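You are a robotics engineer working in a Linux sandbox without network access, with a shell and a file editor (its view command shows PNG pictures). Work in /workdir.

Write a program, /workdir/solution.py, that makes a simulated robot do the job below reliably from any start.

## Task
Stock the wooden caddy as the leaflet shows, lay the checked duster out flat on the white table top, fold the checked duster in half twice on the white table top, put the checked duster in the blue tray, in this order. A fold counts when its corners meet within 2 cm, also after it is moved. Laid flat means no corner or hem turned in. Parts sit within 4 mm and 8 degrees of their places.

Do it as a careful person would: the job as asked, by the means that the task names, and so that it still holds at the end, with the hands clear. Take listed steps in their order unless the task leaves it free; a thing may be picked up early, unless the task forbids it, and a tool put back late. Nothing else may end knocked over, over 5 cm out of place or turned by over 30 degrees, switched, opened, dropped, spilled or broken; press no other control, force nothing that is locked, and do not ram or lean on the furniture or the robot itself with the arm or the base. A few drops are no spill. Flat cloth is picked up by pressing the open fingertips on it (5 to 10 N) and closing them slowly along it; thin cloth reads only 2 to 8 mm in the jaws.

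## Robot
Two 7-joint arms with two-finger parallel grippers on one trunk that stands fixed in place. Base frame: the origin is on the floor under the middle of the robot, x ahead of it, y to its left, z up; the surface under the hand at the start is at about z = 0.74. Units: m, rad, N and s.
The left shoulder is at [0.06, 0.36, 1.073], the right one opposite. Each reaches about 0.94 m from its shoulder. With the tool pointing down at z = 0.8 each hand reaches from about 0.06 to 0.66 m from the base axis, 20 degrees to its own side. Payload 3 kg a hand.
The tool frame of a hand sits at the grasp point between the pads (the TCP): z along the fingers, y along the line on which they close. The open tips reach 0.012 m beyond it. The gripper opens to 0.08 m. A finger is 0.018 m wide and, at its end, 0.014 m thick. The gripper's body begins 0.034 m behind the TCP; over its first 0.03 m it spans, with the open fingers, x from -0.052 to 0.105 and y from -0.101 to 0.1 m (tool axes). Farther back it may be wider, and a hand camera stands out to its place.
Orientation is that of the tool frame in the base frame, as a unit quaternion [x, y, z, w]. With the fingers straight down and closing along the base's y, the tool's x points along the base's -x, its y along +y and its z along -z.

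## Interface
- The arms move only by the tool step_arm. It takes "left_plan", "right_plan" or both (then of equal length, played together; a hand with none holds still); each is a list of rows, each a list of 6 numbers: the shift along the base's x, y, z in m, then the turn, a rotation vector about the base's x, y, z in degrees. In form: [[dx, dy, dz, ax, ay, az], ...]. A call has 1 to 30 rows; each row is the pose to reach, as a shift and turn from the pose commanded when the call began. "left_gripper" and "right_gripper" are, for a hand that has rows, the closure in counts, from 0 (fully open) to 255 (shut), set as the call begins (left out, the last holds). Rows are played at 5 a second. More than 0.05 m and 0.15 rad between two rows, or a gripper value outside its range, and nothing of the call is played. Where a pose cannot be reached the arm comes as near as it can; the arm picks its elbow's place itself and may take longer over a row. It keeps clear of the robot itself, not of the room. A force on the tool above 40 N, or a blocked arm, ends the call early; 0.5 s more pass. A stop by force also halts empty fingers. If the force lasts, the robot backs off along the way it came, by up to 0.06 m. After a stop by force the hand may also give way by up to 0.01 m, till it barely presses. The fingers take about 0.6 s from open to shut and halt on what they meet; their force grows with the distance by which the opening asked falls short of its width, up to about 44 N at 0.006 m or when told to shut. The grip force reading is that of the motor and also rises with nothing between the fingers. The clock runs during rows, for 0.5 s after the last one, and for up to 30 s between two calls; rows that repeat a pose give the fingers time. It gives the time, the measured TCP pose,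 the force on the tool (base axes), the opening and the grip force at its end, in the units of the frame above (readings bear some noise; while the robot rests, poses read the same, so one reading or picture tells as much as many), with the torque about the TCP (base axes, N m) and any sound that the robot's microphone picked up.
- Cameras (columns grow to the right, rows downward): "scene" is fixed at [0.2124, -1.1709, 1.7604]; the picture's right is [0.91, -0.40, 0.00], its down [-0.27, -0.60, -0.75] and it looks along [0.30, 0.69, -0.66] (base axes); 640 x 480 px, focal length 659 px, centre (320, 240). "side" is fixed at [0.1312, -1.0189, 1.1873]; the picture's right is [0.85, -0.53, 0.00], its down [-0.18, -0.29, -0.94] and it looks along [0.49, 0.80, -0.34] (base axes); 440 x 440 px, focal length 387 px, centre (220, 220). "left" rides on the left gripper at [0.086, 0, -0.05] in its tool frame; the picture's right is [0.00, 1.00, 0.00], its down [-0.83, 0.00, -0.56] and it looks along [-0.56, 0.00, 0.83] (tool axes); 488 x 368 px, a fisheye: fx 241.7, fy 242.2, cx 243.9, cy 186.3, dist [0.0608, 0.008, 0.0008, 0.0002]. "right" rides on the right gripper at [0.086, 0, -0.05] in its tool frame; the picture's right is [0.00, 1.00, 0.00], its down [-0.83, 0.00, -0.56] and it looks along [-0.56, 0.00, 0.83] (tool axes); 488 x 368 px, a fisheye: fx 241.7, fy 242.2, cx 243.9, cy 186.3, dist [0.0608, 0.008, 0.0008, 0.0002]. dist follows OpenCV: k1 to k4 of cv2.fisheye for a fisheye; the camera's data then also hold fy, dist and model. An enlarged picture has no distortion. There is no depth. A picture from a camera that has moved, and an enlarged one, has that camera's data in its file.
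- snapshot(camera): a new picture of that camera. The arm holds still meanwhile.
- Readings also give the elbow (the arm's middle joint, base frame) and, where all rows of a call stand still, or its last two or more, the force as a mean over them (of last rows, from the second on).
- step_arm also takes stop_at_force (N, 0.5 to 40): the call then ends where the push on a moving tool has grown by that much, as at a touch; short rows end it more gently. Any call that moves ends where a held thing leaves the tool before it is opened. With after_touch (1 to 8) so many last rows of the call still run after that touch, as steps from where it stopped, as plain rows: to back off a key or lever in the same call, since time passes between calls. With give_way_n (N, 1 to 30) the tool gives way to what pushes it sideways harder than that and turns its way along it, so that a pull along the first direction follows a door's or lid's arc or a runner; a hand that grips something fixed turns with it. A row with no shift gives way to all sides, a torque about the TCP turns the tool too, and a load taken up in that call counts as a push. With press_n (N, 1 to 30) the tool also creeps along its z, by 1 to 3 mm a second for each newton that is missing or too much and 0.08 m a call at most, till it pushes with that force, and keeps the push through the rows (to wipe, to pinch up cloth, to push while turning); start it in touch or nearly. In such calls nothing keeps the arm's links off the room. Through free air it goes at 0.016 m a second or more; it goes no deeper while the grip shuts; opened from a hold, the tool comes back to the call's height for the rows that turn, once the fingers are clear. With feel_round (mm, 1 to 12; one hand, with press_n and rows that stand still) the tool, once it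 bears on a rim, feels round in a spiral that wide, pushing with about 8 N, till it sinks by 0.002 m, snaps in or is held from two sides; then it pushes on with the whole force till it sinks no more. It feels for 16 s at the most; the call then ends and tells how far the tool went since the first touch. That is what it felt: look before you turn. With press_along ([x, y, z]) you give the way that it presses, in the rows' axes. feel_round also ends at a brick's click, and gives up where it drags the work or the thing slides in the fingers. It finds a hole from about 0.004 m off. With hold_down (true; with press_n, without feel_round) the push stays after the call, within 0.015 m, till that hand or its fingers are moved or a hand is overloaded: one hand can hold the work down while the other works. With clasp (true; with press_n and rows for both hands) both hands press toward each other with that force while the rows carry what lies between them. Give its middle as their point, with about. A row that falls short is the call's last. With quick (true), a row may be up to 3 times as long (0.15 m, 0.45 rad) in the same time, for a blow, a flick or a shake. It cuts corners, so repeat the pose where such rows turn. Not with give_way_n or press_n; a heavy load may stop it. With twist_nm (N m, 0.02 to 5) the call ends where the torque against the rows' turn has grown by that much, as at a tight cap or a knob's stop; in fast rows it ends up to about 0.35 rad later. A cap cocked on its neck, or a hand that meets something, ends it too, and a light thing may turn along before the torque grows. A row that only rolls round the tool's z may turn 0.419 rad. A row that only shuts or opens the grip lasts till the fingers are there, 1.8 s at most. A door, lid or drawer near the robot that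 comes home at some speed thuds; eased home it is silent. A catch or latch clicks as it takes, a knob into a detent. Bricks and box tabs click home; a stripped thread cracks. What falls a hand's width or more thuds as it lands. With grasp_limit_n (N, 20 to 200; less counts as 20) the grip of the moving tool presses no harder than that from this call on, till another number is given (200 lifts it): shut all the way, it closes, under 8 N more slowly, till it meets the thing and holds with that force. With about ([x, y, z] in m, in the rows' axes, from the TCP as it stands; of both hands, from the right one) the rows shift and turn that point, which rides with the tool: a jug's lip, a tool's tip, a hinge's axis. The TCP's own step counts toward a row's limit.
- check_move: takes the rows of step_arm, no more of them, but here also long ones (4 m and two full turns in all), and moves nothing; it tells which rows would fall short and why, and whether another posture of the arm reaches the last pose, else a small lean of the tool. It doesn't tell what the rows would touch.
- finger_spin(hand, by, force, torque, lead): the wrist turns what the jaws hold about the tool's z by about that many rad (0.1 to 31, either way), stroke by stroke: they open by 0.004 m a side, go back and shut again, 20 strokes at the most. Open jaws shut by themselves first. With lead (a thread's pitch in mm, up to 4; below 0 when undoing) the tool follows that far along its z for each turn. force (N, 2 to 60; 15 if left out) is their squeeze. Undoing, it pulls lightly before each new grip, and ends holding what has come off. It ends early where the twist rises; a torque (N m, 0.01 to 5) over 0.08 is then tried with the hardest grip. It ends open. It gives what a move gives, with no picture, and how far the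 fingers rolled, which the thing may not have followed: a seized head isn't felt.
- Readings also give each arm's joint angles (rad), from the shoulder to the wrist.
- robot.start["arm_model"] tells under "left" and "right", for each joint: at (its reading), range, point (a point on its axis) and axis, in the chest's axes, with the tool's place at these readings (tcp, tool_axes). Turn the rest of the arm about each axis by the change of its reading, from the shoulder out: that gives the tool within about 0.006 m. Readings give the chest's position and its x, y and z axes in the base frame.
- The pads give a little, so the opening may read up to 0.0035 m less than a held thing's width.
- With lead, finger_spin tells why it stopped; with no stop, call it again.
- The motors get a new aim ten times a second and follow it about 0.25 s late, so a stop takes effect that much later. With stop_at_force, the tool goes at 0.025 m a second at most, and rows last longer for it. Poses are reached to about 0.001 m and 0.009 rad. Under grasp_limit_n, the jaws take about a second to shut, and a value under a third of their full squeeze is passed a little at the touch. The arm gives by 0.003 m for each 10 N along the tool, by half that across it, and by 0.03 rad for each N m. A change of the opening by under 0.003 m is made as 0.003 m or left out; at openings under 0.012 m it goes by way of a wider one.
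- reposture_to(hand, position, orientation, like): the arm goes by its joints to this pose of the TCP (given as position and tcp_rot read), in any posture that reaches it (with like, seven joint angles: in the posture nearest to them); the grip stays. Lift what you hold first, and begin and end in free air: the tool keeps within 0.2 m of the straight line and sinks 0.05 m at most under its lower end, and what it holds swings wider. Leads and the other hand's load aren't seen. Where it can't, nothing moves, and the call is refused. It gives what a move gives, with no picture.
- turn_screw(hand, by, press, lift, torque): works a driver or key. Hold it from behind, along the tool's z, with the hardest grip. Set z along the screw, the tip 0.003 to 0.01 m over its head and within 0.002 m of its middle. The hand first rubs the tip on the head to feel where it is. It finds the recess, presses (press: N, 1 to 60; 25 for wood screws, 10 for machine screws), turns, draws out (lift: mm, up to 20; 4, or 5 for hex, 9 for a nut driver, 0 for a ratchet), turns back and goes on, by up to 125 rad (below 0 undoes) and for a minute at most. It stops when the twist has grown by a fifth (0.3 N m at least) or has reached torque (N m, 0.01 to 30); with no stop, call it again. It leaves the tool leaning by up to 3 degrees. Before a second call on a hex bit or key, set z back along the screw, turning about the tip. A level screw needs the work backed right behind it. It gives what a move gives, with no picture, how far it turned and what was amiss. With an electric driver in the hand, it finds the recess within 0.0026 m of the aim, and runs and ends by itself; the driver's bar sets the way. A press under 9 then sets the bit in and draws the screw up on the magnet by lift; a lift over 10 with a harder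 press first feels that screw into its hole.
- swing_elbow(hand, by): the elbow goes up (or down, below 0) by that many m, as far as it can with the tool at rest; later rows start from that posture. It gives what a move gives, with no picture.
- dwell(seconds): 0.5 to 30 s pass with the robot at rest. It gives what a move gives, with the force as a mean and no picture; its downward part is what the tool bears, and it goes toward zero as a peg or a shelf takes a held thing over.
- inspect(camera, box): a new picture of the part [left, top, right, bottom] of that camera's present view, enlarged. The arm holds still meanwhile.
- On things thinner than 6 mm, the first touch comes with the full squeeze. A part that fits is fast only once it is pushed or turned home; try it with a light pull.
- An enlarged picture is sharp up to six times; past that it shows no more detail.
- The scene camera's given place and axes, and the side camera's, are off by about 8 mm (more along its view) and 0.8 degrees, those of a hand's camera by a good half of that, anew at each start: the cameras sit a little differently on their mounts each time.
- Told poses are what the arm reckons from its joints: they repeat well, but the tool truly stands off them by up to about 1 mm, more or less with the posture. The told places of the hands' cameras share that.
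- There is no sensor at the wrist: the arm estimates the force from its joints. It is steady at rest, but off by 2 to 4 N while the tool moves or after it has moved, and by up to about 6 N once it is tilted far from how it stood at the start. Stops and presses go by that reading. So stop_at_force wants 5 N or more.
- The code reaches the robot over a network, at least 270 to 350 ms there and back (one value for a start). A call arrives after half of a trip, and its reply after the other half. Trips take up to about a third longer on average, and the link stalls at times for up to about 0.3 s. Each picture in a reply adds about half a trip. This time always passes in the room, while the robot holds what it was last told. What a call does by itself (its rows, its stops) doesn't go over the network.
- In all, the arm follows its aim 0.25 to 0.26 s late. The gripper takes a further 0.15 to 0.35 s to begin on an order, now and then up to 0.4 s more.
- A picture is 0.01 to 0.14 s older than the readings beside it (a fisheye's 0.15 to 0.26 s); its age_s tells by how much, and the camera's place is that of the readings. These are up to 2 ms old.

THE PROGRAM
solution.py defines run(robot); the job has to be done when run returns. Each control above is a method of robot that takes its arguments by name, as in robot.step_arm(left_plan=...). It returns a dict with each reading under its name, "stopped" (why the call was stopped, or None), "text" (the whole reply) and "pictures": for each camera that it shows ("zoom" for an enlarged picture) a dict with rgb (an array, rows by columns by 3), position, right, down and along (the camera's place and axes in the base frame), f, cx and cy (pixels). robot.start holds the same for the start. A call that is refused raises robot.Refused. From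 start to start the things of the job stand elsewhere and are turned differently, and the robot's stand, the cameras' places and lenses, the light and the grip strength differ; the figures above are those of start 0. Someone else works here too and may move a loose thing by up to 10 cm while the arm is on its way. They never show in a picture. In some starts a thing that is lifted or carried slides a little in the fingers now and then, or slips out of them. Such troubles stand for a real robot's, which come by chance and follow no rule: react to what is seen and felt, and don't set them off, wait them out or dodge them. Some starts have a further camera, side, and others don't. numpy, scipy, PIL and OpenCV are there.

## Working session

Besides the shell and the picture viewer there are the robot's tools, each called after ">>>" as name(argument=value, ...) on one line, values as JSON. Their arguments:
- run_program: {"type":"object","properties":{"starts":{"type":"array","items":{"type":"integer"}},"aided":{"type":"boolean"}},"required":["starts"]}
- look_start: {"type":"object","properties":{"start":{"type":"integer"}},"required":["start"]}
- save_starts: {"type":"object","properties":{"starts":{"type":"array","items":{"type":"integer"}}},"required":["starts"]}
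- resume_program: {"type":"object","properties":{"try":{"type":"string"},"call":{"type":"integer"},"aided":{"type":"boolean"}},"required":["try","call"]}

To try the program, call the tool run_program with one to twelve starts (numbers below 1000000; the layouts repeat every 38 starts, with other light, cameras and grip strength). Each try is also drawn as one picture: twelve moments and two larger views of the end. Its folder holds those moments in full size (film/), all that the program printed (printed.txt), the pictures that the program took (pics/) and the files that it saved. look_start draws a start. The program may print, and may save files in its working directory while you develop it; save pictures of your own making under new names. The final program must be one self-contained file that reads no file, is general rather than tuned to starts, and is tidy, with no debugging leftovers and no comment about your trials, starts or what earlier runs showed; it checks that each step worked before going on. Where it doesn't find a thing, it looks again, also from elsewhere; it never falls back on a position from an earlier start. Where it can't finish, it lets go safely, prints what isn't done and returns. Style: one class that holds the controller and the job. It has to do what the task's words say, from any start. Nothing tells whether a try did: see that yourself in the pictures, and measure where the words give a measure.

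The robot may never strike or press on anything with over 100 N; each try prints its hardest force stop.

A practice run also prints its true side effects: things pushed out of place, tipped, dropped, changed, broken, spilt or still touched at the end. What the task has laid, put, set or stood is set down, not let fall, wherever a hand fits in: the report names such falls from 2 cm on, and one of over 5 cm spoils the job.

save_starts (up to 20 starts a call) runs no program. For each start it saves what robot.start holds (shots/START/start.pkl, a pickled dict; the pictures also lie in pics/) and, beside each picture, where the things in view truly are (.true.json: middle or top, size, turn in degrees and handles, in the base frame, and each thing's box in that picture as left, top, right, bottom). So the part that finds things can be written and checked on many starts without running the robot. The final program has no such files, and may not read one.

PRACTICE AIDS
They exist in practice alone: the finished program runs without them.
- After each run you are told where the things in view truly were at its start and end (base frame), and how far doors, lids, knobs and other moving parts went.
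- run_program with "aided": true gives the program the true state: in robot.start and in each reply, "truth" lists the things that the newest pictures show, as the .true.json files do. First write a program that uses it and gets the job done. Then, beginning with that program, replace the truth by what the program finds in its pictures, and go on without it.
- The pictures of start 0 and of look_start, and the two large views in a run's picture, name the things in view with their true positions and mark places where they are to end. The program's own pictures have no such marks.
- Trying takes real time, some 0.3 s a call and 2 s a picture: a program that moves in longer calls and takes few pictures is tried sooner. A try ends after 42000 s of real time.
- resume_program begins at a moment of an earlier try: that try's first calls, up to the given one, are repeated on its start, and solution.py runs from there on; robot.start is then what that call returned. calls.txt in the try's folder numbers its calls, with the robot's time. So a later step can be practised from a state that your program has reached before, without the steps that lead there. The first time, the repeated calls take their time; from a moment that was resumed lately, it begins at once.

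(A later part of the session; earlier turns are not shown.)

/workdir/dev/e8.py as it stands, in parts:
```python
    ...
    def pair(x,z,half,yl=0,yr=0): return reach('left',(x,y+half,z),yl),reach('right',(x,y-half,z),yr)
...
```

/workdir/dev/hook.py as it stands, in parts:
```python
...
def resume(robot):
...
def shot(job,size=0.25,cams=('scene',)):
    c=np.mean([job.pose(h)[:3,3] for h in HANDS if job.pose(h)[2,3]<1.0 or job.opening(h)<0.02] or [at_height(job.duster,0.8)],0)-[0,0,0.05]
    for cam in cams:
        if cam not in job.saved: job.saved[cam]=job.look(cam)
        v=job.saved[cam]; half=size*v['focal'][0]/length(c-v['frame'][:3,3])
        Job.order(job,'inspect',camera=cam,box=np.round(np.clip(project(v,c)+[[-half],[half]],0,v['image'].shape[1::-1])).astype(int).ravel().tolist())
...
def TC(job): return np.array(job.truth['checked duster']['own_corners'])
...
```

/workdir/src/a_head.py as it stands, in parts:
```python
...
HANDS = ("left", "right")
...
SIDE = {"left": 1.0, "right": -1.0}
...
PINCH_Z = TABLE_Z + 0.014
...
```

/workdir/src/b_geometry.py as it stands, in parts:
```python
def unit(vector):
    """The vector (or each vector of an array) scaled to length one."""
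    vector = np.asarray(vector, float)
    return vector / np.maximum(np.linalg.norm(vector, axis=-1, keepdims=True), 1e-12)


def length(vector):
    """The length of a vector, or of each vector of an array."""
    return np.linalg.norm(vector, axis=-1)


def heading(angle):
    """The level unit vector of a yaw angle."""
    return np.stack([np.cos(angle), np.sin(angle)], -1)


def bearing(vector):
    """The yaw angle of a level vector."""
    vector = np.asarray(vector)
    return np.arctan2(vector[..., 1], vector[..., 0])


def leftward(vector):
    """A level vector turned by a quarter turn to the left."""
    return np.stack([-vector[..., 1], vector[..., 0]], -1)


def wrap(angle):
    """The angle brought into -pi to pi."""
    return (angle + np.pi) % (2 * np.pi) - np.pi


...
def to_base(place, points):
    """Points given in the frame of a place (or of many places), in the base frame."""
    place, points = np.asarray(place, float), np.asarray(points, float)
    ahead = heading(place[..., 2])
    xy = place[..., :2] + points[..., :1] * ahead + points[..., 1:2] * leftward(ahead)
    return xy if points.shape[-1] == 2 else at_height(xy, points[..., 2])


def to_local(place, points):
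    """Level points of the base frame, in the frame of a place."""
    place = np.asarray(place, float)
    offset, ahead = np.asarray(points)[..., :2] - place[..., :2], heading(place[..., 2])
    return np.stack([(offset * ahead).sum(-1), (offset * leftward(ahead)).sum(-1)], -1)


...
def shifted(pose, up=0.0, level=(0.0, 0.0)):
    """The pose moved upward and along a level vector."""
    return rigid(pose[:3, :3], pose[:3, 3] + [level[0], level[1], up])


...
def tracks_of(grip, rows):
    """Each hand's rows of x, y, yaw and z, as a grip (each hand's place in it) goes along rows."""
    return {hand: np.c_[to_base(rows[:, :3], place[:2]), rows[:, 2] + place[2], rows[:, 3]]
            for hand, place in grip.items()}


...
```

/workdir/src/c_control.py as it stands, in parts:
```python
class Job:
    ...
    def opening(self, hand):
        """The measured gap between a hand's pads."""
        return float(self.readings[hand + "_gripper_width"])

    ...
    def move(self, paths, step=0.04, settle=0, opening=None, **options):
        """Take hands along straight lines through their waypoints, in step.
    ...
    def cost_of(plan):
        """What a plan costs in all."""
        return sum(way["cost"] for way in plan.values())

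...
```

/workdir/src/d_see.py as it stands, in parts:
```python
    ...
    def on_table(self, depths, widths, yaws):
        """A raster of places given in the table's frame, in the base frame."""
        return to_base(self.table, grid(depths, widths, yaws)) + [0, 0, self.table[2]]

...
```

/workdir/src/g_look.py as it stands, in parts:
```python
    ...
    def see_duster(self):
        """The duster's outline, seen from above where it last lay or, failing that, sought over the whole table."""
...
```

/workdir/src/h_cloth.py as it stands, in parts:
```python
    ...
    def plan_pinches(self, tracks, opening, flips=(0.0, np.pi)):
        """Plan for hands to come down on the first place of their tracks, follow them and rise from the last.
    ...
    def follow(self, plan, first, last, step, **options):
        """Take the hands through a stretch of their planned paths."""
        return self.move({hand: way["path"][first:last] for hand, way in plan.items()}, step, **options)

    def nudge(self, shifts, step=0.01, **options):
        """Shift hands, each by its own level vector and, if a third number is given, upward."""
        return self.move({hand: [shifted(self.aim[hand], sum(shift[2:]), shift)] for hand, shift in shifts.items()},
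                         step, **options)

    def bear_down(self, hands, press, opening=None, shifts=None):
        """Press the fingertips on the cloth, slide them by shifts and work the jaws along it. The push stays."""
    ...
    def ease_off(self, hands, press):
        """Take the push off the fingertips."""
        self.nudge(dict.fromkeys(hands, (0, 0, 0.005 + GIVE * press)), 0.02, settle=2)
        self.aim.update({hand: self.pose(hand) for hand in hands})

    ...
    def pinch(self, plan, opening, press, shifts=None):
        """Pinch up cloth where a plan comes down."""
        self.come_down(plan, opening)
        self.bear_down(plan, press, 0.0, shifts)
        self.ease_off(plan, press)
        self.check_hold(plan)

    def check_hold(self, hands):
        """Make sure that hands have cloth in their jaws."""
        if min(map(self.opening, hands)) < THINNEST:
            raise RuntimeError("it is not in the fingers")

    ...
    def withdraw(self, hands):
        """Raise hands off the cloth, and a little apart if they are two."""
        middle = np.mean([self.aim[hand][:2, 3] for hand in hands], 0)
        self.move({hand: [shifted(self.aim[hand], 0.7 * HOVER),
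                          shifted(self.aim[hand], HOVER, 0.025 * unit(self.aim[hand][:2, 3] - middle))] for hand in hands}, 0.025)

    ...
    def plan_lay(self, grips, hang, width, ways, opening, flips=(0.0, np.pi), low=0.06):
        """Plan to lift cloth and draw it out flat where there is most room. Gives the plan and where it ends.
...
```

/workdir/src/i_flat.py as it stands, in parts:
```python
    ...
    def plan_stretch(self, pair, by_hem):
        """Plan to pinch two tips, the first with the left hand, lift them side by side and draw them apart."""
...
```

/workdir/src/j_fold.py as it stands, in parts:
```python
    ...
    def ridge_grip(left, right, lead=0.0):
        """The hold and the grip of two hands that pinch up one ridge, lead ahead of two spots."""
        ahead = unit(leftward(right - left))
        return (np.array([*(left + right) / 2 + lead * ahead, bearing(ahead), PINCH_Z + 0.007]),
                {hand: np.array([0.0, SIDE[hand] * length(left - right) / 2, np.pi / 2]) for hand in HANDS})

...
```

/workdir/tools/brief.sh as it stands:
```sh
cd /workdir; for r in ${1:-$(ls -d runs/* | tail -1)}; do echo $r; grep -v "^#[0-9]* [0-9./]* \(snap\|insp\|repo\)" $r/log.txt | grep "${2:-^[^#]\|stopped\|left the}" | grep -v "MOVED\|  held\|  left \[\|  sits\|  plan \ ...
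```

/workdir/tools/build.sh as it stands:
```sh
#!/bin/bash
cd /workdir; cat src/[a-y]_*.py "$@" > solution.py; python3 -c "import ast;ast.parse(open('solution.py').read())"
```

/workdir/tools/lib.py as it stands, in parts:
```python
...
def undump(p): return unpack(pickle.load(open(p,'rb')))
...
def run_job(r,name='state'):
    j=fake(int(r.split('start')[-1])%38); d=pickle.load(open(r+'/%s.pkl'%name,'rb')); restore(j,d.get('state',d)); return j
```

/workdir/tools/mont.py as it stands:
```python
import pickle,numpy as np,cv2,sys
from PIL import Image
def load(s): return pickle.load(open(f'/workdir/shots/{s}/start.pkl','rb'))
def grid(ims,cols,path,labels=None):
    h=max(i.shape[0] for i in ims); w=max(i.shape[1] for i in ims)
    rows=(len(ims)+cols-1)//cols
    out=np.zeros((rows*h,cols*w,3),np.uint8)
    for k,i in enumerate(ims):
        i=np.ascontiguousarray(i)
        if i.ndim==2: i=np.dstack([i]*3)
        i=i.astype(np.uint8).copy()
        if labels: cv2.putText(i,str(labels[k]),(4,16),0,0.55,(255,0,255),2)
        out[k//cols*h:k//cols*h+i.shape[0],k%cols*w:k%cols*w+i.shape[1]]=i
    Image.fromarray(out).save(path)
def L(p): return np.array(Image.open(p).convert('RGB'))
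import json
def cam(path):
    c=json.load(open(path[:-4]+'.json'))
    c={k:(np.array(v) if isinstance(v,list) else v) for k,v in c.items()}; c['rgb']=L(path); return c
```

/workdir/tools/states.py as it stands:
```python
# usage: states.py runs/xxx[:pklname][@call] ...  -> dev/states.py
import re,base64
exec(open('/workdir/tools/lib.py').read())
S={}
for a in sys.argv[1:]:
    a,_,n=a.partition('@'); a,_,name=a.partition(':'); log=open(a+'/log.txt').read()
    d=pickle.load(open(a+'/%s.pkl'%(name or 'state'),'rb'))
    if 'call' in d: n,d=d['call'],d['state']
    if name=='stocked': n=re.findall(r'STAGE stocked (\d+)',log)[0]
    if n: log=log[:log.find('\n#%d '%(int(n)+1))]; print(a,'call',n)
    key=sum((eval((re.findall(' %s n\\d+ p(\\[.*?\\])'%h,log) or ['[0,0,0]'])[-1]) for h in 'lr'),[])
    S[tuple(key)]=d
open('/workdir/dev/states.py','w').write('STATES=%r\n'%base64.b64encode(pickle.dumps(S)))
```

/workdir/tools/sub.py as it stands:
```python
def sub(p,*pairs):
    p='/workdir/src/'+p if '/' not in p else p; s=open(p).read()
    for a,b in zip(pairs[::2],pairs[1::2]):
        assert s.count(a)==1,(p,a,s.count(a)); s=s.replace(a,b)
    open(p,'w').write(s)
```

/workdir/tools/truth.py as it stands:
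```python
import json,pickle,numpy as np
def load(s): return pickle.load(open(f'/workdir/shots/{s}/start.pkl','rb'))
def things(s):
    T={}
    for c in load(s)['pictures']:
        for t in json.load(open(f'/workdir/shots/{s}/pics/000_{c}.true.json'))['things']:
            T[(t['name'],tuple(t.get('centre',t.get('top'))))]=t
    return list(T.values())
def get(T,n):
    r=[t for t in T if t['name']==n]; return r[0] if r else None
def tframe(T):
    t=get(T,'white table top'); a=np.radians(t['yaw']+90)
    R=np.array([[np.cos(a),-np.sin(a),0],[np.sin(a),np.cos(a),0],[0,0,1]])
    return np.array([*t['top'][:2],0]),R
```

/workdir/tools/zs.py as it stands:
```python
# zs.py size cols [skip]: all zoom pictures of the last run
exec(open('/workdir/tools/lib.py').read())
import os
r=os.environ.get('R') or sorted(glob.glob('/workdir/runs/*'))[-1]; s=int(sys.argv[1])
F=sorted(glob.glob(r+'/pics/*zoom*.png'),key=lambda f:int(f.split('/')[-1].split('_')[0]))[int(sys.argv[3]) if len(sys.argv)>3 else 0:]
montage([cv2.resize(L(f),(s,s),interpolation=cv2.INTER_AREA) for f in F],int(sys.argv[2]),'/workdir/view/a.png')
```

```bash
cd /workdir; tools/brief.sh; python3 tools/zs.py 400 3 1
```

```text
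runs/062_start13
  DUSTER 1 [[0.707, 0.194], [0.429, 0.115], [0.487, -0.258], [0.786, -0.2]] adj [289. 377. 305. 402.] 0.761 0.9
  DUSTER 2 [[0.723, 0.198], [0.422, 0.159], [0.446, -0.075], [0.742, -0.039]] adj [304. 235. 298. 238.] 0.769 0.57
[[ 0.723  0.198  0.743]
 [ 0.422  0.159  0.741]
 [ 0.446 -0.075  0.741]
 [ 0.742 -0.039  0.741]]
```

View /workdir/view/a.png

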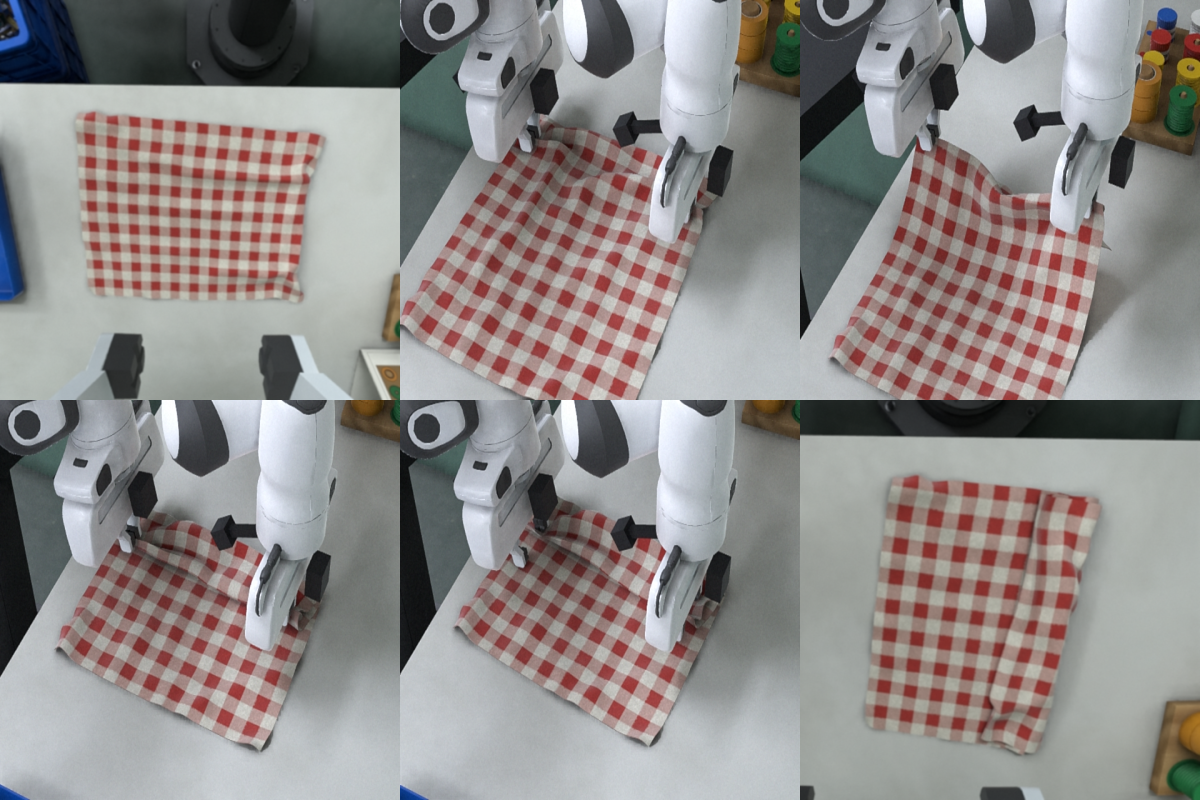

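```bash
cd /workdir && cat >> dev/hook.py <<'E'
def relay(job,C,k,d=0.035,inset=0.02,span=0.04,back=0.035,ways=(True,False),pics=False,push=0.06,apart=0.008):
    # C anticlockwise corners; hold side k -> k+1
    a,b,pa,pb=C[k],C[(k+1)%4],C[k-1],C[(k+2)%4]; S=(lambda:shot(job,0.27)) if pics else (lambda:0)
    P=np.array([[*(a+inset*unit(b-a)+d*unit(pa-a)),bearing(a-b),0.0],[*(b+inset*unit(a-b)+d*unit(pb-b)),bearing(b-a),0.0]])
    global tip_pinch
    tip_pinch=lambda tip,other,by:tip
    best=min([(job.cost_of(p),w,p) for w in (1,-1) for p in [job.plan_stretch(P[::w],True)] if p],key=lambda x:x[0]); plan=best[2]; pair=P[::best[1]]
    across=unit(pair[0,:2]-pair[1,:2]); forward=np.sign(-leftward(across)@(a-pa))
    job.pinch(plan,span,8); print('  w',[job.opening(h) for h in HANDS])
    job.follow(plan,2,6,0.03,settle=2); job.follow(plan,6,7,0.0065,stop_at_force=5); job.check_hold(HANDS)
    job.nudge({hand:(0.0,-0.006*SIDE[hand]) for hand in HANDS}); S()
    left,right=(job.aim[h][:3,3] for h in HANDS); sp=length(left-right); hang=(0.31 if sp>0.32 else 0.41)-d+0.015; print('  taut',sp,forward)
    hold=np.array([*(left+right)[:2]/2,np.arccos(forward),left[2]])
    grip={h:np.array([0.0,forward*SIDE[h]*sp/2,bearing(-leftward(job.aim[h][:2,1]))-hold[2]]) for h in HANDS}
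    plan,end=job.plan_lay([(0,hold,grip)],hang,sp+0.06,list(ways),0.0,[0.0])
    job.follow(plan,1,6,0.03,settle=3); job.follow(plan,6,-1,0.02); S()
    job.duster=to_base(end,[-hang/2,0.0]); out=heading(end[2])
    job.move({h:[shifted(job.aim[h],PINCH_Z+up-job.aim[h][2,3],-bk*out) for bk,up in ((0.3*back,0.03),(back,0.008))] for h in HANDS},0.01)
    job.bear_down(plan,7,span); S()
    mid=np.mean([job.aim[h][:2,3] for h in HANDS],0)
    job.bear_down(plan,7,shifts={h:push*out+apart*unit(job.aim[h][:2,3]-mid) for h in HANDS})
    job.ease_off(plan,7); job.withdraw(plan)
def ACW(job):
    D=TC(job)[:,:2]; return D if leftward(D[1]-D[0])@(D[2]-D[1])>0 else D[::-1]
def side_toward(C,way): return int(np.argmax((C+np.roll(C,-1,0))@way))
E
cat > dev/c22.py <<'E'
def run(robot):
    job=resume(robot)
    try:
        job.see_duster(); C=ACW(job)
        relay(job,C,side_toward(C,[0,-1]),pics=True,ways=[False])
        job.see_duster(); print(TC(job)); C=ACW(job)
        relay(job,C,side_toward(C,[1,0]),pics=True)
        job.see_duster(); print(TC(job))
    except Exception: traceback.print_exc(file=sys.stdout)
E
tools/build.sh dev/hook.py dev/states.py dev/c22.py
```

```text
(no output)
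```

>>> resume_program(try="060_start13", call=337, aided=true)

```text
start 13: the program ran to its end; ended at 771 s after 16 calls; force stops 0; side effects: sk cloth is still touched; picture: runs/063_start13/film.png
truly, at the start (base frame, m): wooden caddy middle [0.644, 0.473, 0.78], turned -74.0 degrees; white sleeving spool middle [0.292, 0.634, 0.762], turned -161.0 degrees; red sleeving spool middle [0.39, 0.636, 0.762], turned 111.0 degrees; yellow sleeving spool middle [0.422, 0.396, 0.762], turned 154.0 degrees; green sleeving spool middle [0.52, 0.305, 0.762], turned 84.0 degrees; blue terminal pot middle [0.595, 0.221, 0.764], turned 136.0 degrees; red terminal pot middle [0.451, 0.275, 0.764], turned -29.0 degrees; yellow terminal pot middle [0.608, 0.688, 0.764], turned -33.0 degrees; amber tape roll middle [0.329, 0.561, 0.749], turned -108.0 degrees; amber tape roll middle [0.473, 0.497, 0.749], turned -100.0 degrees; amber tape roll middle [0.484, 0.652, 0.749], turned -109.0 degrees; checked duster middle [0.613, 0.029, 0.768], its own corners [[0.49, 0.073, 0.747], [0.59, 0.033, 0.741], [0.707, 0.033, 0.741], [0.603, 0.005, 0.802]], 15% lying open; white table top top [0.726, 0.092, 0.74], turned -77.0 degrees; tray top [0.788, -0.288, 0.744], turned -76.0 degrees
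truly, at the end (base frame, m): wooden caddy middle [0.646, 0.478, 0.78], turned -75.0 degrees; white sleeving spool middle [0.655, 0.576, 0.78], turned 159.0 degrees; red sleeving spool middle [0.672, 0.516, 0.78], turned 1.0 degrees; yellow sleeving spool middle [0.688, 0.456, 0.78], turned 43.0 degrees; green sleeving spool middle [0.704, 0.396, 0.78], turned 83.0 degrees; blue terminal pot middle [0.594, 0.559, 0.77], turned 76.0 degrees; red terminal pot middle [0.609, 0.505, 0.77], turned 91.0 degrees; yellow terminal pot middle [0.623, 0.451, 0.77], turned -133.0 degrees; amber tape roll middle [0.639, 0.385, 0.786], turned -138.0 degrees; amber tape roll middle [0.64, 0.384, 0.767], turned -121.0 degrees; amber tape roll middle [0.638, 0.386, 0.805], turned -150.0 degrees; checked duster middle [0.566, -0.01, 0.982], its own corners [[0.573, -0.169, 0.787], [0.557, 0.136, 0.788], [0.567, 0.157, 1.125], [0.562, -0.149, 1.114]], 8% lying open; white table top top [0.726, 0.092, 0.74], turned -77.0 degrees; tray top [0.705, -0.467, 0.744], turned -76.0 degrees
```

```bash
cd /workdir; tools/brief.sh; python3 tools/zs.py 400 4 2
```

```text
runs/063_start13
  DUSTER 1 [[0.707, 0.194], [0.429, 0.115], [0.487, -0.258], [0.786, -0.2]] adj [289. 377. 305. 402.] 0.761 0.9
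  w [0.0027, 0.0027]
  taut 0.26770024280900456 -1.0
Traceback (most recent call last):
  File "solution.py", line 2347, in run
    relay(job,C,side_toward(C,[0,-1]),pics=True,ways=[False])
    ~~~~~^^^^^^^^^^^^^^^^^^^^^^^^^^^^^^^^^^^^^^^^^^^^^^^^^^^^
  File "solution.py", line 2331, in relay
    plan,end=job.plan_lay([(0,hold,grip)],hang,sp+0.06,list(ways),0.0,[0.0])
             ~~~~~~~~~~~~^^^^^^^^^^^^^^^^^^^^^^^^^^^^^^^^^^^^^^^^^^^^^^^^^^^
  File "solution.py", line 1877, in plan_lay
    raise RuntimeError("the hands cannot lay it out")
RuntimeError: the hands cannot lay it out
```

View /workdir/view/a.png

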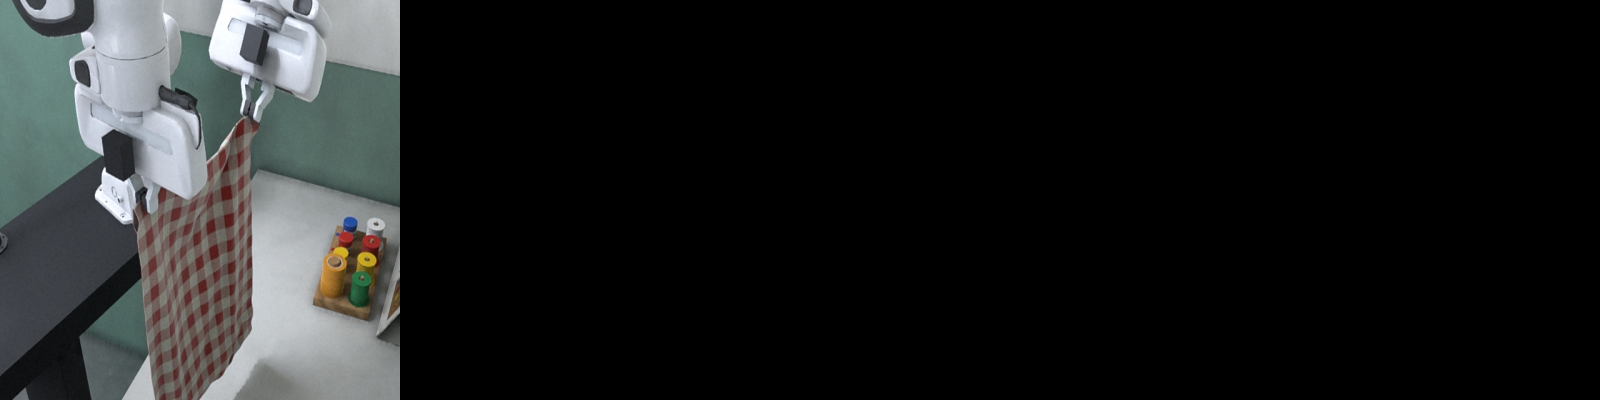

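```bash
cd /workdir && python3 - <<'E'
s=open('dev/hook.py').read()
a=s.index('def relay('); b=s.index('def ACW')
s=s[:a]+'''def relay(job,C,k,d=0.035,inset=0.02,span=0.04,back=0.035,ways=(True,False),pics=False,push=0.06,apart=0.008):
    a,b,pa,pb=C[k],C[(k+1)%4],C[k-1],C[(k+2)%4]; S=(lambda:shot(job,0.27)) if pics else (lambda:0)
    spots=[a+inset*unit(b-a)+d*unit(pa-a),b+inset*unit(a-b)+d*unit(pb-b)]; grips=[]
    for w in (1,-1):
        hold,grip=job.ridge_grip(*spots[::w])
        if heading(hold[2])@(a-pa)<0: hold[2]=wrap(hold[2]+np.pi); grip={h:g*[1,-1,1] for h,g in grip.items()}
        grips.append((0,hold,grip))
    sp=length(a-b); hang=(0.31 if sp>0.34 else 0.41)-d
    plan,end=job.plan_lay(grips,hang,sp,list(ways),span)
    job.pinch(plan,span,8); print('  w',[job.opening(h) for h in HANDS])
    job.follow(plan,2,3,0.03,settle=2)
    gapv=lambda:job.aim['left'][:2,3]-job.aim['right'][:2,3]
    g0=gapv(); job.nudge({h:0.05*SIDE[h]*unit(g0) for h in HANDS},0.005,stop_at_force=5); job.check_hold(HANDS)
    extra=length(gapv())-length(g0)-0.012; print('  taut',length(gapv()),extra)
    P=[plan[h]['path'] for h in HANDS]; U=[unit(l[:2,3]-r[:2,3]) for l,r in zip(*P)]
    for h,path in zip(HANDS,P): plan[h]['path']=[shifted(p,0,SIDE[h]*extra/2*u) for p,u in zip(path,U)]
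    job.follow(plan,2,6,0.03,settle=3); job.follow(plan,6,-1,0.02); S()
    job.duster=to_base(end,[-hang/2,0.0]); out=heading(end[2])
    job.move({h:[shifted(job.aim[h],PINCH_Z+up-job.aim[h][2,3],-bk*out) for bk,up in ((0.3*back,0.03),(back,0.008))] for h in HANDS},0.01)
    job.bear_down(plan,7,span); S()
    mid=np.mean([job.aim[h][:2,3] for h in HANDS],0)
    job.bear_down(plan,7,shifts={h:push*out+apart*unit(job.aim[h][:2,3]-mid) for h in HANDS})
    job.ease_off(plan,7); job.withdraw(plan)
'''+s[b:]
open('dev/hook.py','w').write(s)
E
tools/build.sh dev/hook.py dev/states.py dev/c22.py
```

```text
(no output)
```

>>> resume_program(try="060_start13", call=337, aided=true)

```text
start 13: the program ran to its end; ended at 734 s after 3 calls; force stops 0; side effects: none; picture: runs/064_start13/film.png
truly, at the start (base frame, m): wooden caddy middle [0.644, 0.473, 0.78], turned -74.0 degrees; white sleeving spool middle [0.292, 0.634, 0.762], turned -161.0 degrees; red sleeving spool middle [0.39, 0.636, 0.762], turned 111.0 degrees; yellow sleeving spool middle [0.422, 0.396, 0.762], turned 154.0 degrees; green sleeving spool middle [0.52, 0.305, 0.762], turned 84.0 degrees; blue terminal pot middle [0.595, 0.221, 0.764], turned 136.0 degrees; red terminal pot middle [0.451, 0.275, 0.764], turned -29.0 degrees; yellow terminal pot middle [0.608, 0.688, 0.764], turned -33.0 degrees; amber tape roll middle [0.329, 0.561, 0.749], turned -108.0 degrees; amber tape roll middle [0.473, 0.497, 0.749], turned -100.0 degrees; amber tape roll middle [0.484, 0.652, 0.749], turned -109.0 degrees; checked duster middle [0.613, 0.029, 0.768], its own corners [[0.49, 0.073, 0.747], [0.59, 0.033, 0.741], [0.707, 0.033, 0.741], [0.603, 0.005, 0.802]], 15%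 lying open; white table top top [0.726, 0.092, 0.74], turned -77.0 degrees; tray top [0.788, -0.288, 0.744], turned -76.0 degrees
truly, at the end (base frame, m): wooden caddy middle [0.646, 0.478, 0.78], turned -75.0 degrees; white sleeving spool middle [0.655, 0.576, 0.78], turned 159.0 degrees; red sleeving spool middle [0.672, 0.516, 0.78], turned 1.0 degrees; yellow sleeving spool middle [0.688, 0.456, 0.78], turned 43.0 degrees; green sleeving spool middle [0.704, 0.396, 0.78], turned 83.0 degrees; blue terminal pot middle [0.594, 0.559, 0.77], turned 76.0 degrees; red terminal pot middle [0.609, 0.505, 0.77], turned 91.0 degrees; yellow terminal pot middle [0.623, 0.451, 0.77], turned -133.0 degrees; amber tape roll middle [0.639, 0.385, 0.786], turned -138.0 degrees; amber tape roll middle [0.64, 0.384, 0.767], turned -121.0 degrees; amber tape roll middle [0.638, 0.386, 0.805], turned -150.0 degrees; checked duster middle [0.603, -0.033, 0.743], its own corners [[0.707, 0.194, 0.741], [0.429, 0.115, 0.741], [0.487, -0.258, 0.741], [0.786, -0.2, 0.741]], 90% lying open; white table top top [0.726, 0.092, 0.74], turned -77.0 degrees; tray top [0.705, -0.467, 0.744], turned -76.0 degrees
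```

```bash
cd /workdir; tools/brief.sh; python3 tools/zs.py 450 3 2
```

```text
runs/064_start13
  DUSTER 1 [[0.707, 0.194], [0.429, 0.115], [0.487, -0.258], [0.786, -0.2]] adj [289. 377. 305. 402.] 0.761 0.9
Traceback (most recent call last):
  File "solution.py", line 2348, in run
    relay(job,C,side_toward(C,[0,-1]),pics=True,ways=[False])
    ~~~~~^^^^^^^^^^^^^^^^^^^^^^^^^^^^^^^^^^^^^^^^^^^^^^^^^^^^
  File "solution.py", line 2325, in relay
    plan,end=job.plan_lay(grips,hang,sp,list(ways),span)
             ~~~~~~~~~~~~^^^^^^^^^^^^^^^^^^^^^^^^^^^^^^^
  File "solution.py", line 1877, in plan_lay
    raise RuntimeError("the hands cannot lay it out")
RuntimeError: the hands cannot lay it outTraceback (most recent call last):
  File "/workdir/tools/zs.py", line 6, in <module>
    montage([cv2.resize(L(f),(s,s),interpolation=cv2.INTER_AREA) for f in F],int(sys.argv[2]),'/workdir/view/a.png')
    ~~~~~~~^^^^^^^^^^^^^^^^^^^^^^^^^^^^^^^^^^^^^^^^^^^^^^^^^^^^^^^^^^^^^^^^^^^^^^^^^^^^^^^^^^^^^^^^^^^^^^^^^^^^^^^^^
  File "/workdir/tools/mont.py", line 5, in grid
    h=max(i.shape[0] for i in ims); w=max(i.shape[1] for i in ims)
ValueError: max() iterable argument is empty
```

View /workdir/view/a.png

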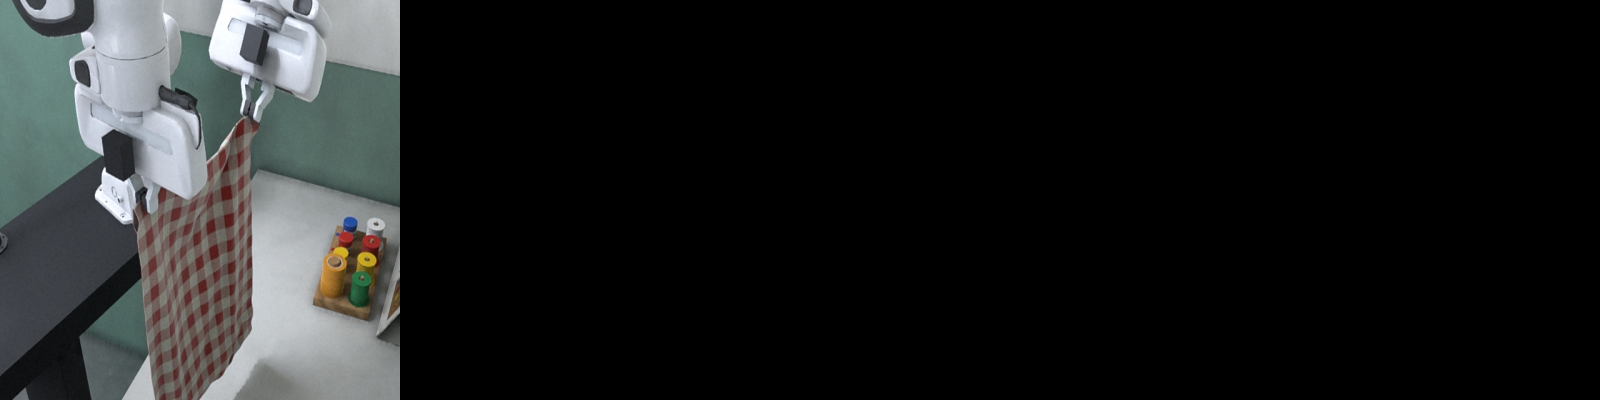

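```bash
cd /workdir && cat > /tmp/t.py <<'E'
exec(open('/workdir/tools/lib.py').read())
j=run_job('runs/060_start13','dust08'); d=undump('runs/060_start13/dust08.pkl'); j.truth={'checked duster':d['truth']}
C=ACW(j); print(C, j.table, to_local(j.table,j.caddy), to_local(j.table,C))
# where can two hands stand one behind the other?
for z in (0.762,1.14):
  for sp in (0.27,):
    print('z',z,'span',sp)
    for v in np.arange(-0.45,0.3,0.05):
        row=''
        for yaw in np.radians([-90,-70,-50,50,70,90]):
            hold=np.array([*j.on_table([-0.18],[v],[yaw])[0],z]); grip={h:np.array([0,SIDE[h]*sp/2,np.pi/2]) for h in HANDS}
            p=j.plan_pinches(tracks_of(grip,hold[None]),0.04); row+=' %5.1f'%j.cost_of(p) if p else '     -'
        print('%5.2f'%v,hold[:2].round(2),row)
E
python3 /tmp/t.py
```

```text
[[ 0.707  0.194]
 [ 0.429  0.115]
 [ 0.487 -0.258]
 [ 0.786 -0.2  ]] [0.727  0.0923 0.2316] [0.0092 0.3886] [[ 0.0039  0.1036]
 [-0.2849  0.0905]
 [-0.314  -0.2859]
 [-0.0097 -0.298 ]]
z 0.762 span 0.27
-0.45 [ 0.66 -0.39]      -     -     -   1.4     -     -
-0.40 [ 0.64 -0.34]      -     -     -   0.5     -     -
-0.35 [ 0.63 -0.29]      -     -     -     -     -   3.1
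-0.30 [ 0.62 -0.24]      -  10.5   5.7   1.5   0.5   0.9
-0.25 [ 0.61 -0.19]    7.4   3.8   0.1   0.2   0.5   0.9
-0.20 [ 0.6  -0.14]    3.3   0.5   0.1   0.2   0.5   0.9
-0.15 [ 0.59 -0.1 ]    0.9   0.1   0.1   0.0   0.5   0.6
-0.10 [ 0.57 -0.05]    0.2   0.1   0.1   0.0   0.5   0.6
-0.05 [0.56 0.  ]    0.2   0.1   0.1   0.0   0.2   0.6
-0.00 [0.55 0.05]    0.2   0.1   0.1   0.0   0.2   0.6
 0.05 [0.54 0.1 ]    0.2   0.1   0.1   0.0   0.2   1.1
 0.10 [0.53 0.15]    0.2   0.0   0.1   0.0   1.0   2.0
 0.15 [0.52 0.2 ]    0.2   0.0   0.5   0.0   1.9   8.6
 0.20 [0.51 0.25]      -     -     -   0.5   4.3     -
 0.25 [0.49 0.29]      -     -     -   3.8  10.3     -
z 1.14 span 0.27
-0.45 [ 0.66 -0.39]      -     -     -     -     -     -
-0.40 [ 0.64 -0.34]      -     -  14.9     -     -     -
-0.35 [ 0.63 -0.29]      -  13.3     -   1.0     -     -
-0.30 [ 0.62 -0.24]   12.4  15.4   9.1   0.6     -     -
-0.25 [ 0.61 -0.19]   11.7   6.6     -   0.5     -     -
-0.20 [ 0.6  -0.14]      -     -     -   0.2   1.0     -
-0.15 [ 0.59 -0.1 ]      -   2.1   0.1   0.2     -     -
-0.10 [ 0.57 -0.05]      -   0.7   0.1   0.1     -     -
-0.05 [0.56 0.  ]    1.1   0.1   0.1   0.1     -     -
-0.00 [0.55 0.05]    0.5   0.1   0.1   0.6   1.8     -
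 0.05 [0.54 0.1 ]    0.6   0.0   0.1   0.6     -     -
 0.10 [0.53 0.15]    0.6   0.2   0.1   2.0     -     -
 0.15 [0.52 0.2 ]    1.0   0.4   0.0   2.4     -     -
 0.20 [0.51 0.25]    1.0   0.4   0.0     -     -     -
 0.25 [0.49 0.29]      -   0.8   0.0  12.0     -     -
```

```bash
cd /workdir && cat > dev/c22.py <<'E'
def run(robot):
    job=resume(robot)
    try:
        job.see_duster(); C=ACW(job)
        relay(job,C,side_toward(C,[1,0]),pics=True,inset=0.03)
        job.see_duster(); print(TC(job)); C=ACW(job)
        relay(job,C,side_toward(C,[-1,0]),pics=True,ways=[False])
        job.see_duster(); print(TC(job))
    except Exception: traceback.print_exc(file=sys.stdout)
E
tools/build.sh dev/hook.py dev/states.py dev/c22.py
```

```text
(no output)
```

>>> resume_program(try="060_start13", call=337, aided=true)

```text
start 13: the program ran to its end; ended at 854 s after 53 calls; force stops 0; side effects: none; picture: runs/065_start13/film.png
truly, at the start (base frame, m): wooden caddy middle [0.644, 0.473, 0.78], turned -74.0 degrees; white sleeving spool middle [0.292, 0.634, 0.762], turned -161.0 degrees; red sleeving spool middle [0.39, 0.636, 0.762], turned 111.0 degrees; yellow sleeving spool middle [0.422, 0.396, 0.762], turned 154.0 degrees; green sleeving spool middle [0.52, 0.305, 0.762], turned 84.0 degrees; blue terminal pot middle [0.595, 0.221, 0.764], turned 136.0 degrees; red terminal pot middle [0.451, 0.275, 0.764], turned -29.0 degrees; yellow terminal pot middle [0.608, 0.688, 0.764], turned -33.0 degrees; amber tape roll middle [0.329, 0.561, 0.749], turned -108.0 degrees; amber tape roll middle [0.473, 0.497, 0.749], turned -100.0 degrees; amber tape roll middle [0.484, 0.652, 0.749], turned -109.0 degrees; checked duster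 middle [0.613, 0.029, 0.768], its own corners [[0.49, 0.073, 0.747], [0.59, 0.033, 0.741], [0.707, 0.033, 0.741], [0.603, 0.005, 0.802]], 15% lying open; white table top top [0.726, 0.092, 0.74], turned -77.0 degrees; tray top [0.788, -0.288, 0.744], turned -76.0 degrees
truly, at the end (base frame, m): wooden caddy middle [0.646, 0.478, 0.78], turned -75.0 degrees; white sleeving spool middle [0.655, 0.576, 0.78], turned 159.0 degrees; red sleeving spool middle [0.672, 0.516, 0.78], turned 1.0 degrees; yellow sleeving spool middle [0.688, 0.456, 0.78], turned 43.0 degrees; green sleeving spool middle [0.704, 0.396, 0.78], turned 83.0 degrees; blue terminal pot middle [0.594, 0.559, 0.77], turned 76.0 degrees; red terminal pot middle [0.609, 0.505, 0.77], turned 91.0 degrees; yellow terminal pot middle [0.623, 0.451, 0.77], turned -133.0 degrees; amber tape roll middle [0.639, 0.385, 0.786], turned -138.0 degrees; amber tape roll middle [0.64, 0.384, 0.767], turned -121.0 degrees; amber tape roll middle [0.638, 0.386, 0.805], turned -150.0 degrees; checked duster middle [0.523, -0.012, 0.743], its own corners [[0.632, 0.211, 0.744], [0.371, 0.124, 0.741], [0.467, -0.235, 0.748], [0.685, -0.19, 0.741]], 77% lying open; white table top top [0.726, 0.092, 0.74], turned -77.0 degrees; tray top [0.705, -0.467, 0.744], turned -76.0 degrees
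```

```bash
cd /workdir; tools/brief.sh; python3 tools/zs.py 450 3 2
```

```text
runs/065_start13
  DUSTER 1 [[0.707, 0.194], [0.429, 0.115], [0.487, -0.258], [0.786, -0.2]] adj [289. 377. 305. 402.] 0.761 0.9
  lay 0.26 left right [0.6856 0.0414 0.2316] True 0.1
  w [0.0025, 0.0025]
  taut 0.35408813874514344 0.0032278066140557053
  DUSTER 2 [[0.693, 0.26], [0.432, 0.181], [0.491, -0.19], [0.769, -0.09]] adj [273. 376. 295. 358.] 0.764 0.83
[[ 0.693  0.26   0.742]
 [ 0.432  0.181  0.741]
 [ 0.491 -0.19   0.741]
 [ 0.769 -0.09   0.741]]
  lay 0.96 left right [ 0.478  -0.0281 -2.91  ] False 0.1
  w [0.0027, 0.0029]
  taut 0.35278221327045395 0.006894776052448159
  DUSTER 3 [[0.632, 0.211], [0.371, 0.124], [0.467, -0.235], [0.685, -0.19]] adj [275. 372. 223. 404.] 0.759 0.77
[[ 0.632  0.211  0.744]
 [ 0.371  0.124  0.741]
 [ 0.467 -0.235  0.748]
 [ 0.685 -0.19   0.741]]
```

View /workdir/view/a.png

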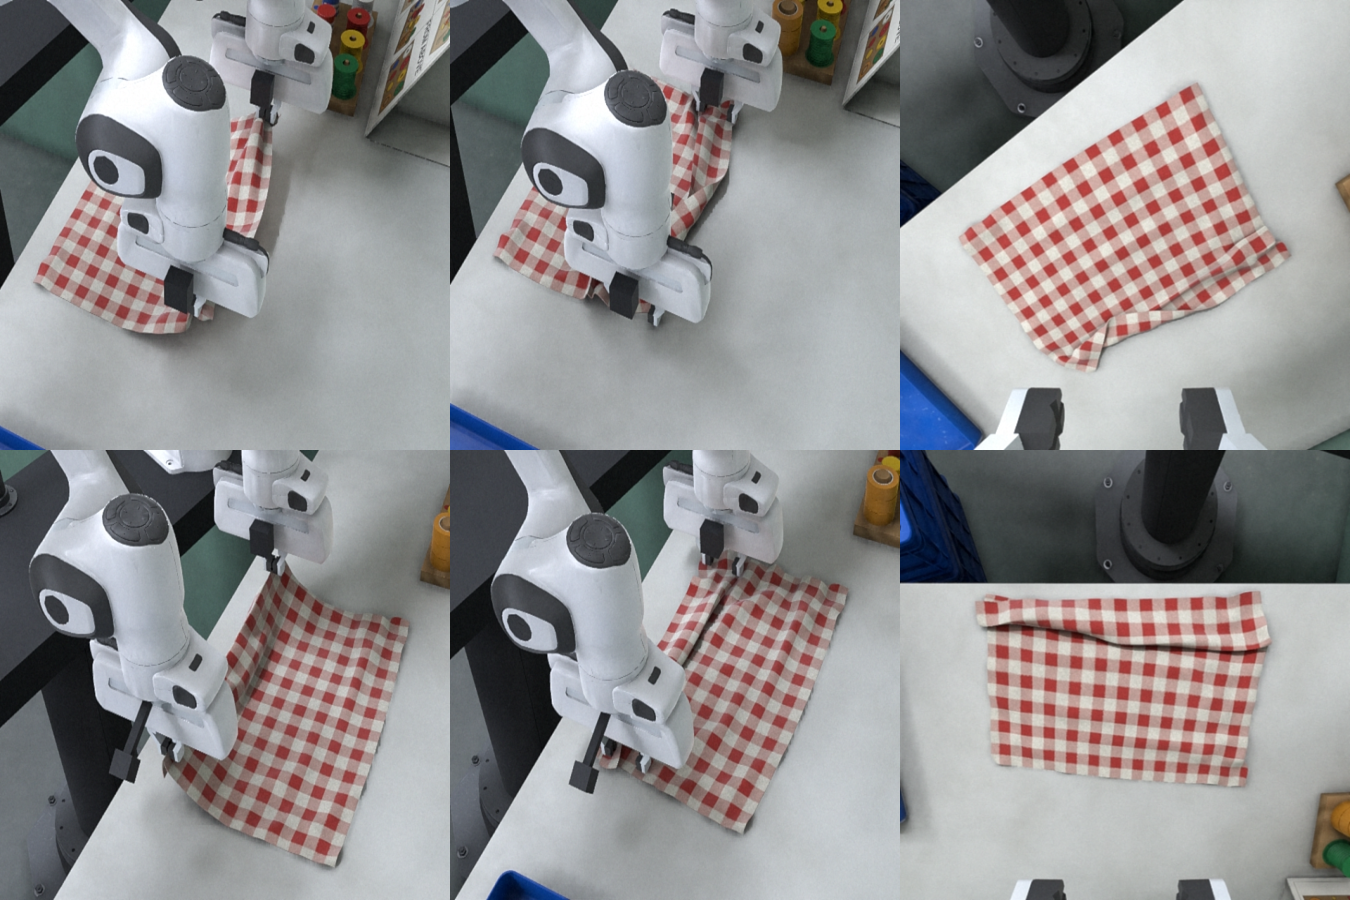

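```bash
cd /workdir && python3 - <<'E'
exec(open('tools/sub.py').read())
sub('dev/hook.py',"list(ways),span)\n","list(ways),span,low=low)\n",
"back=0.035,","low=0.05,",
"for bk,up in ((0.3*back,0.03),(back,0.008))]","for bk,up in ((-0.03,0.02),(-0.045,0.006))]")
E
cat > dev/c22.py <<'E'
def run(robot):
    job=resume(robot)
    try:
        job.see_duster(); C=ACW(job)
        relay(job,C,side_toward(C,[1,0]),pics=True,inset=0.03,d=0.03,push=0.0)
        job.see_duster(); print(TC(job)); C=ACW(job)
        relay(job,C,side_toward(C,[-1,0]),pics=True,ways=[False],d=0.03,push=0.0)
        job.see_duster(); print(TC(job)); C=ACW(job)
        relay(job,C,side_toward(C,[1,0]),pics=True,d=0.022,span=0.03,push=0.0)
        job.see_duster(); print(TC(job))
    except Exception: traceback.print_exc(file=sys.stdout)
E
tools/build.sh dev/hook.py dev/states.py dev/c22.py
```

```text
(no output)
```

>>> resume_program(try="060_start13", call=337, aided=true)

```text
start 13: the program ran to its end; ended at 873 s after 60 calls; force stops 0; side effects: sk cloth is still touched; picture: runs/066_start13/film.png
truly, at the start (base frame, m): wooden caddy middle [0.644, 0.473, 0.78], turned -74.0 degrees; white sleeving spool middle [0.292, 0.634, 0.762], turned -161.0 degrees; red sleeving spool middle [0.39, 0.636, 0.762], turned 111.0 degrees; yellow sleeving spool middle [0.422, 0.396, 0.762], turned 154.0 degrees; green sleeving spool middle [0.52, 0.305, 0.762], turned 84.0 degrees; blue terminal pot middle [0.595, 0.221, 0.764], turned 136.0 degrees; red terminal pot middle [0.451, 0.275, 0.764], turned -29.0 degrees; yellow terminal pot middle [0.608, 0.688, 0.764], turned -33.0 degrees; amber tape roll middle [0.329, 0.561, 0.749], turned -108.0 degrees;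 amber tape roll middle [0.473, 0.497, 0.749], turned -100.0 degrees; amber tape roll middle [0.484, 0.652, 0.749], turned -109.0 degrees; checked duster middle [0.613, 0.029, 0.768], its own corners [[0.49, 0.073, 0.747], [0.59, 0.033, 0.741], [0.707, 0.033, 0.741], [0.603, 0.005, 0.802]], 15% lying open; white table top top [0.726, 0.092, 0.74], turned -77.0 degrees; tray top [0.788, -0.288, 0.744], turned -76.0 degrees
truly, at the end (base frame, m): wooden caddy middle [0.646, 0.478, 0.78], turned -75.0 degrees; white sleeving spool middle [0.655, 0.576, 0.78], turned 159.0 degrees; red sleeving spool middle [0.672, 0.516, 0.78], turned 1.0 degrees; yellow sleeving spool middle [0.688, 0.456, 0.78], turned 43.0 degrees; green sleeving spool middle [0.704, 0.396, 0.78], turned 83.0 degrees; blue terminal pot middle [0.594, 0.559, 0.77], turned 76.0 degrees; red terminal pot middle [0.609, 0.505, 0.77], turned 91.0 degrees; yellow terminal pot middle [0.623, 0.451, 0.77], turned -133.0 degrees; amber tape roll middle [0.639, 0.385, 0.786], turned -138.0 degrees; amber tape roll middle [0.64, 0.384, 0.767], turned -121.0 degrees; amber tape roll middle [0.638, 0.386, 0.805], turned -150.0 degrees; checked duster middle [0.545, -0.003, 0.744], its own corners [[0.607, 0.228, 0.741], [0.357, 0.131, 0.741], [0.503, -0.222, 0.741], [0.668, -0.181, 0.742]], 76% lying open; white table top top [0.726, 0.092, 0.74], turned -77.0 degrees; tray top [0.705, -0.467, 0.744], turned -76.0 degrees; blue tray middle [0.705, -0.467, 0.757], turned -76.0 degrees; caddy leaflet middle [0.822, 0.569, 0.873], turned -76.0 degrees
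```

```bash
cd /workdir; tools/brief.sh; python3 tools/zs.py 420 3 2
```

```text
runs/066_start13
  DUSTER 1 [[0.707, 0.194], [0.429, 0.115], [0.487, -0.258], [0.786, -0.2]] adj [289. 377. 305. 402.] 0.761 0.9
  lay 0.27 left right [0.695  0.0231 0.2316] True 0.1
  w [0.0023, 0.0027]
  taut 0.3514009106419618 0.00011462684824743372
  DUSTER 2 [[0.717, 0.235], [0.434, 0.141], [0.52, -0.229], [0.812, -0.165]] adj [298. 380. 299. 411.] 0.752 0.93
[[ 0.717  0.235  0.741]
 [ 0.434  0.141  0.741]
 [ 0.52  -0.229  0.741]
 [ 0.812 -0.165  0.741]]
  lay 0.97 left right [ 0.478  -0.0281 -2.91  ] False 0.1
  w [0.0036, 0.0027]
  taut 0.35353377490700943 -0.0014731570009900337
  DUSTER 3 [[0.614, 0.226], [0.359, 0.135], [0.499, -0.22], [0.681, -0.179]] adj [271. 382. 187. 411.] 0.761 0.77
[[ 0.614  0.226  0.741]
 [ 0.359  0.135  0.741]
 [ 0.499 -0.22   0.741]
 [ 0.681 -0.179  0.746]]
  lay 0.3 left right [0.7028 0.0249 0.2316] True 0.1
Traceback (most recent call last):
  File "solution.py", line 2352, in run
    relay(job,C,side_toward(C,[1,0]),pics=True,d=0.022,span=0.03,push=0.0)
    ~~~~~^^^^^^^^^^^^^^^^^^^^^^^^^^^^^^^^^^^^^^^^^^^^^^^^^^^^^^^^^^^^^^^^^
  File "solution.py", line 2326, in relay
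    job.pinch(plan,span,8); print('  w',[job.opening(h) for h in HANDS])
    ~~~~~~~~~^^^^^^^^^^^^^
  File "solution.py", line 1779, in pinch
    self.check_hold(plan)
    ~~~~~~~~~~~~~~~^^^^^^
  File "solution.py", line 1784, in check_hold
    raise RuntimeError("it is not in the fingers")
RuntimeError: it is not in the fingers
```

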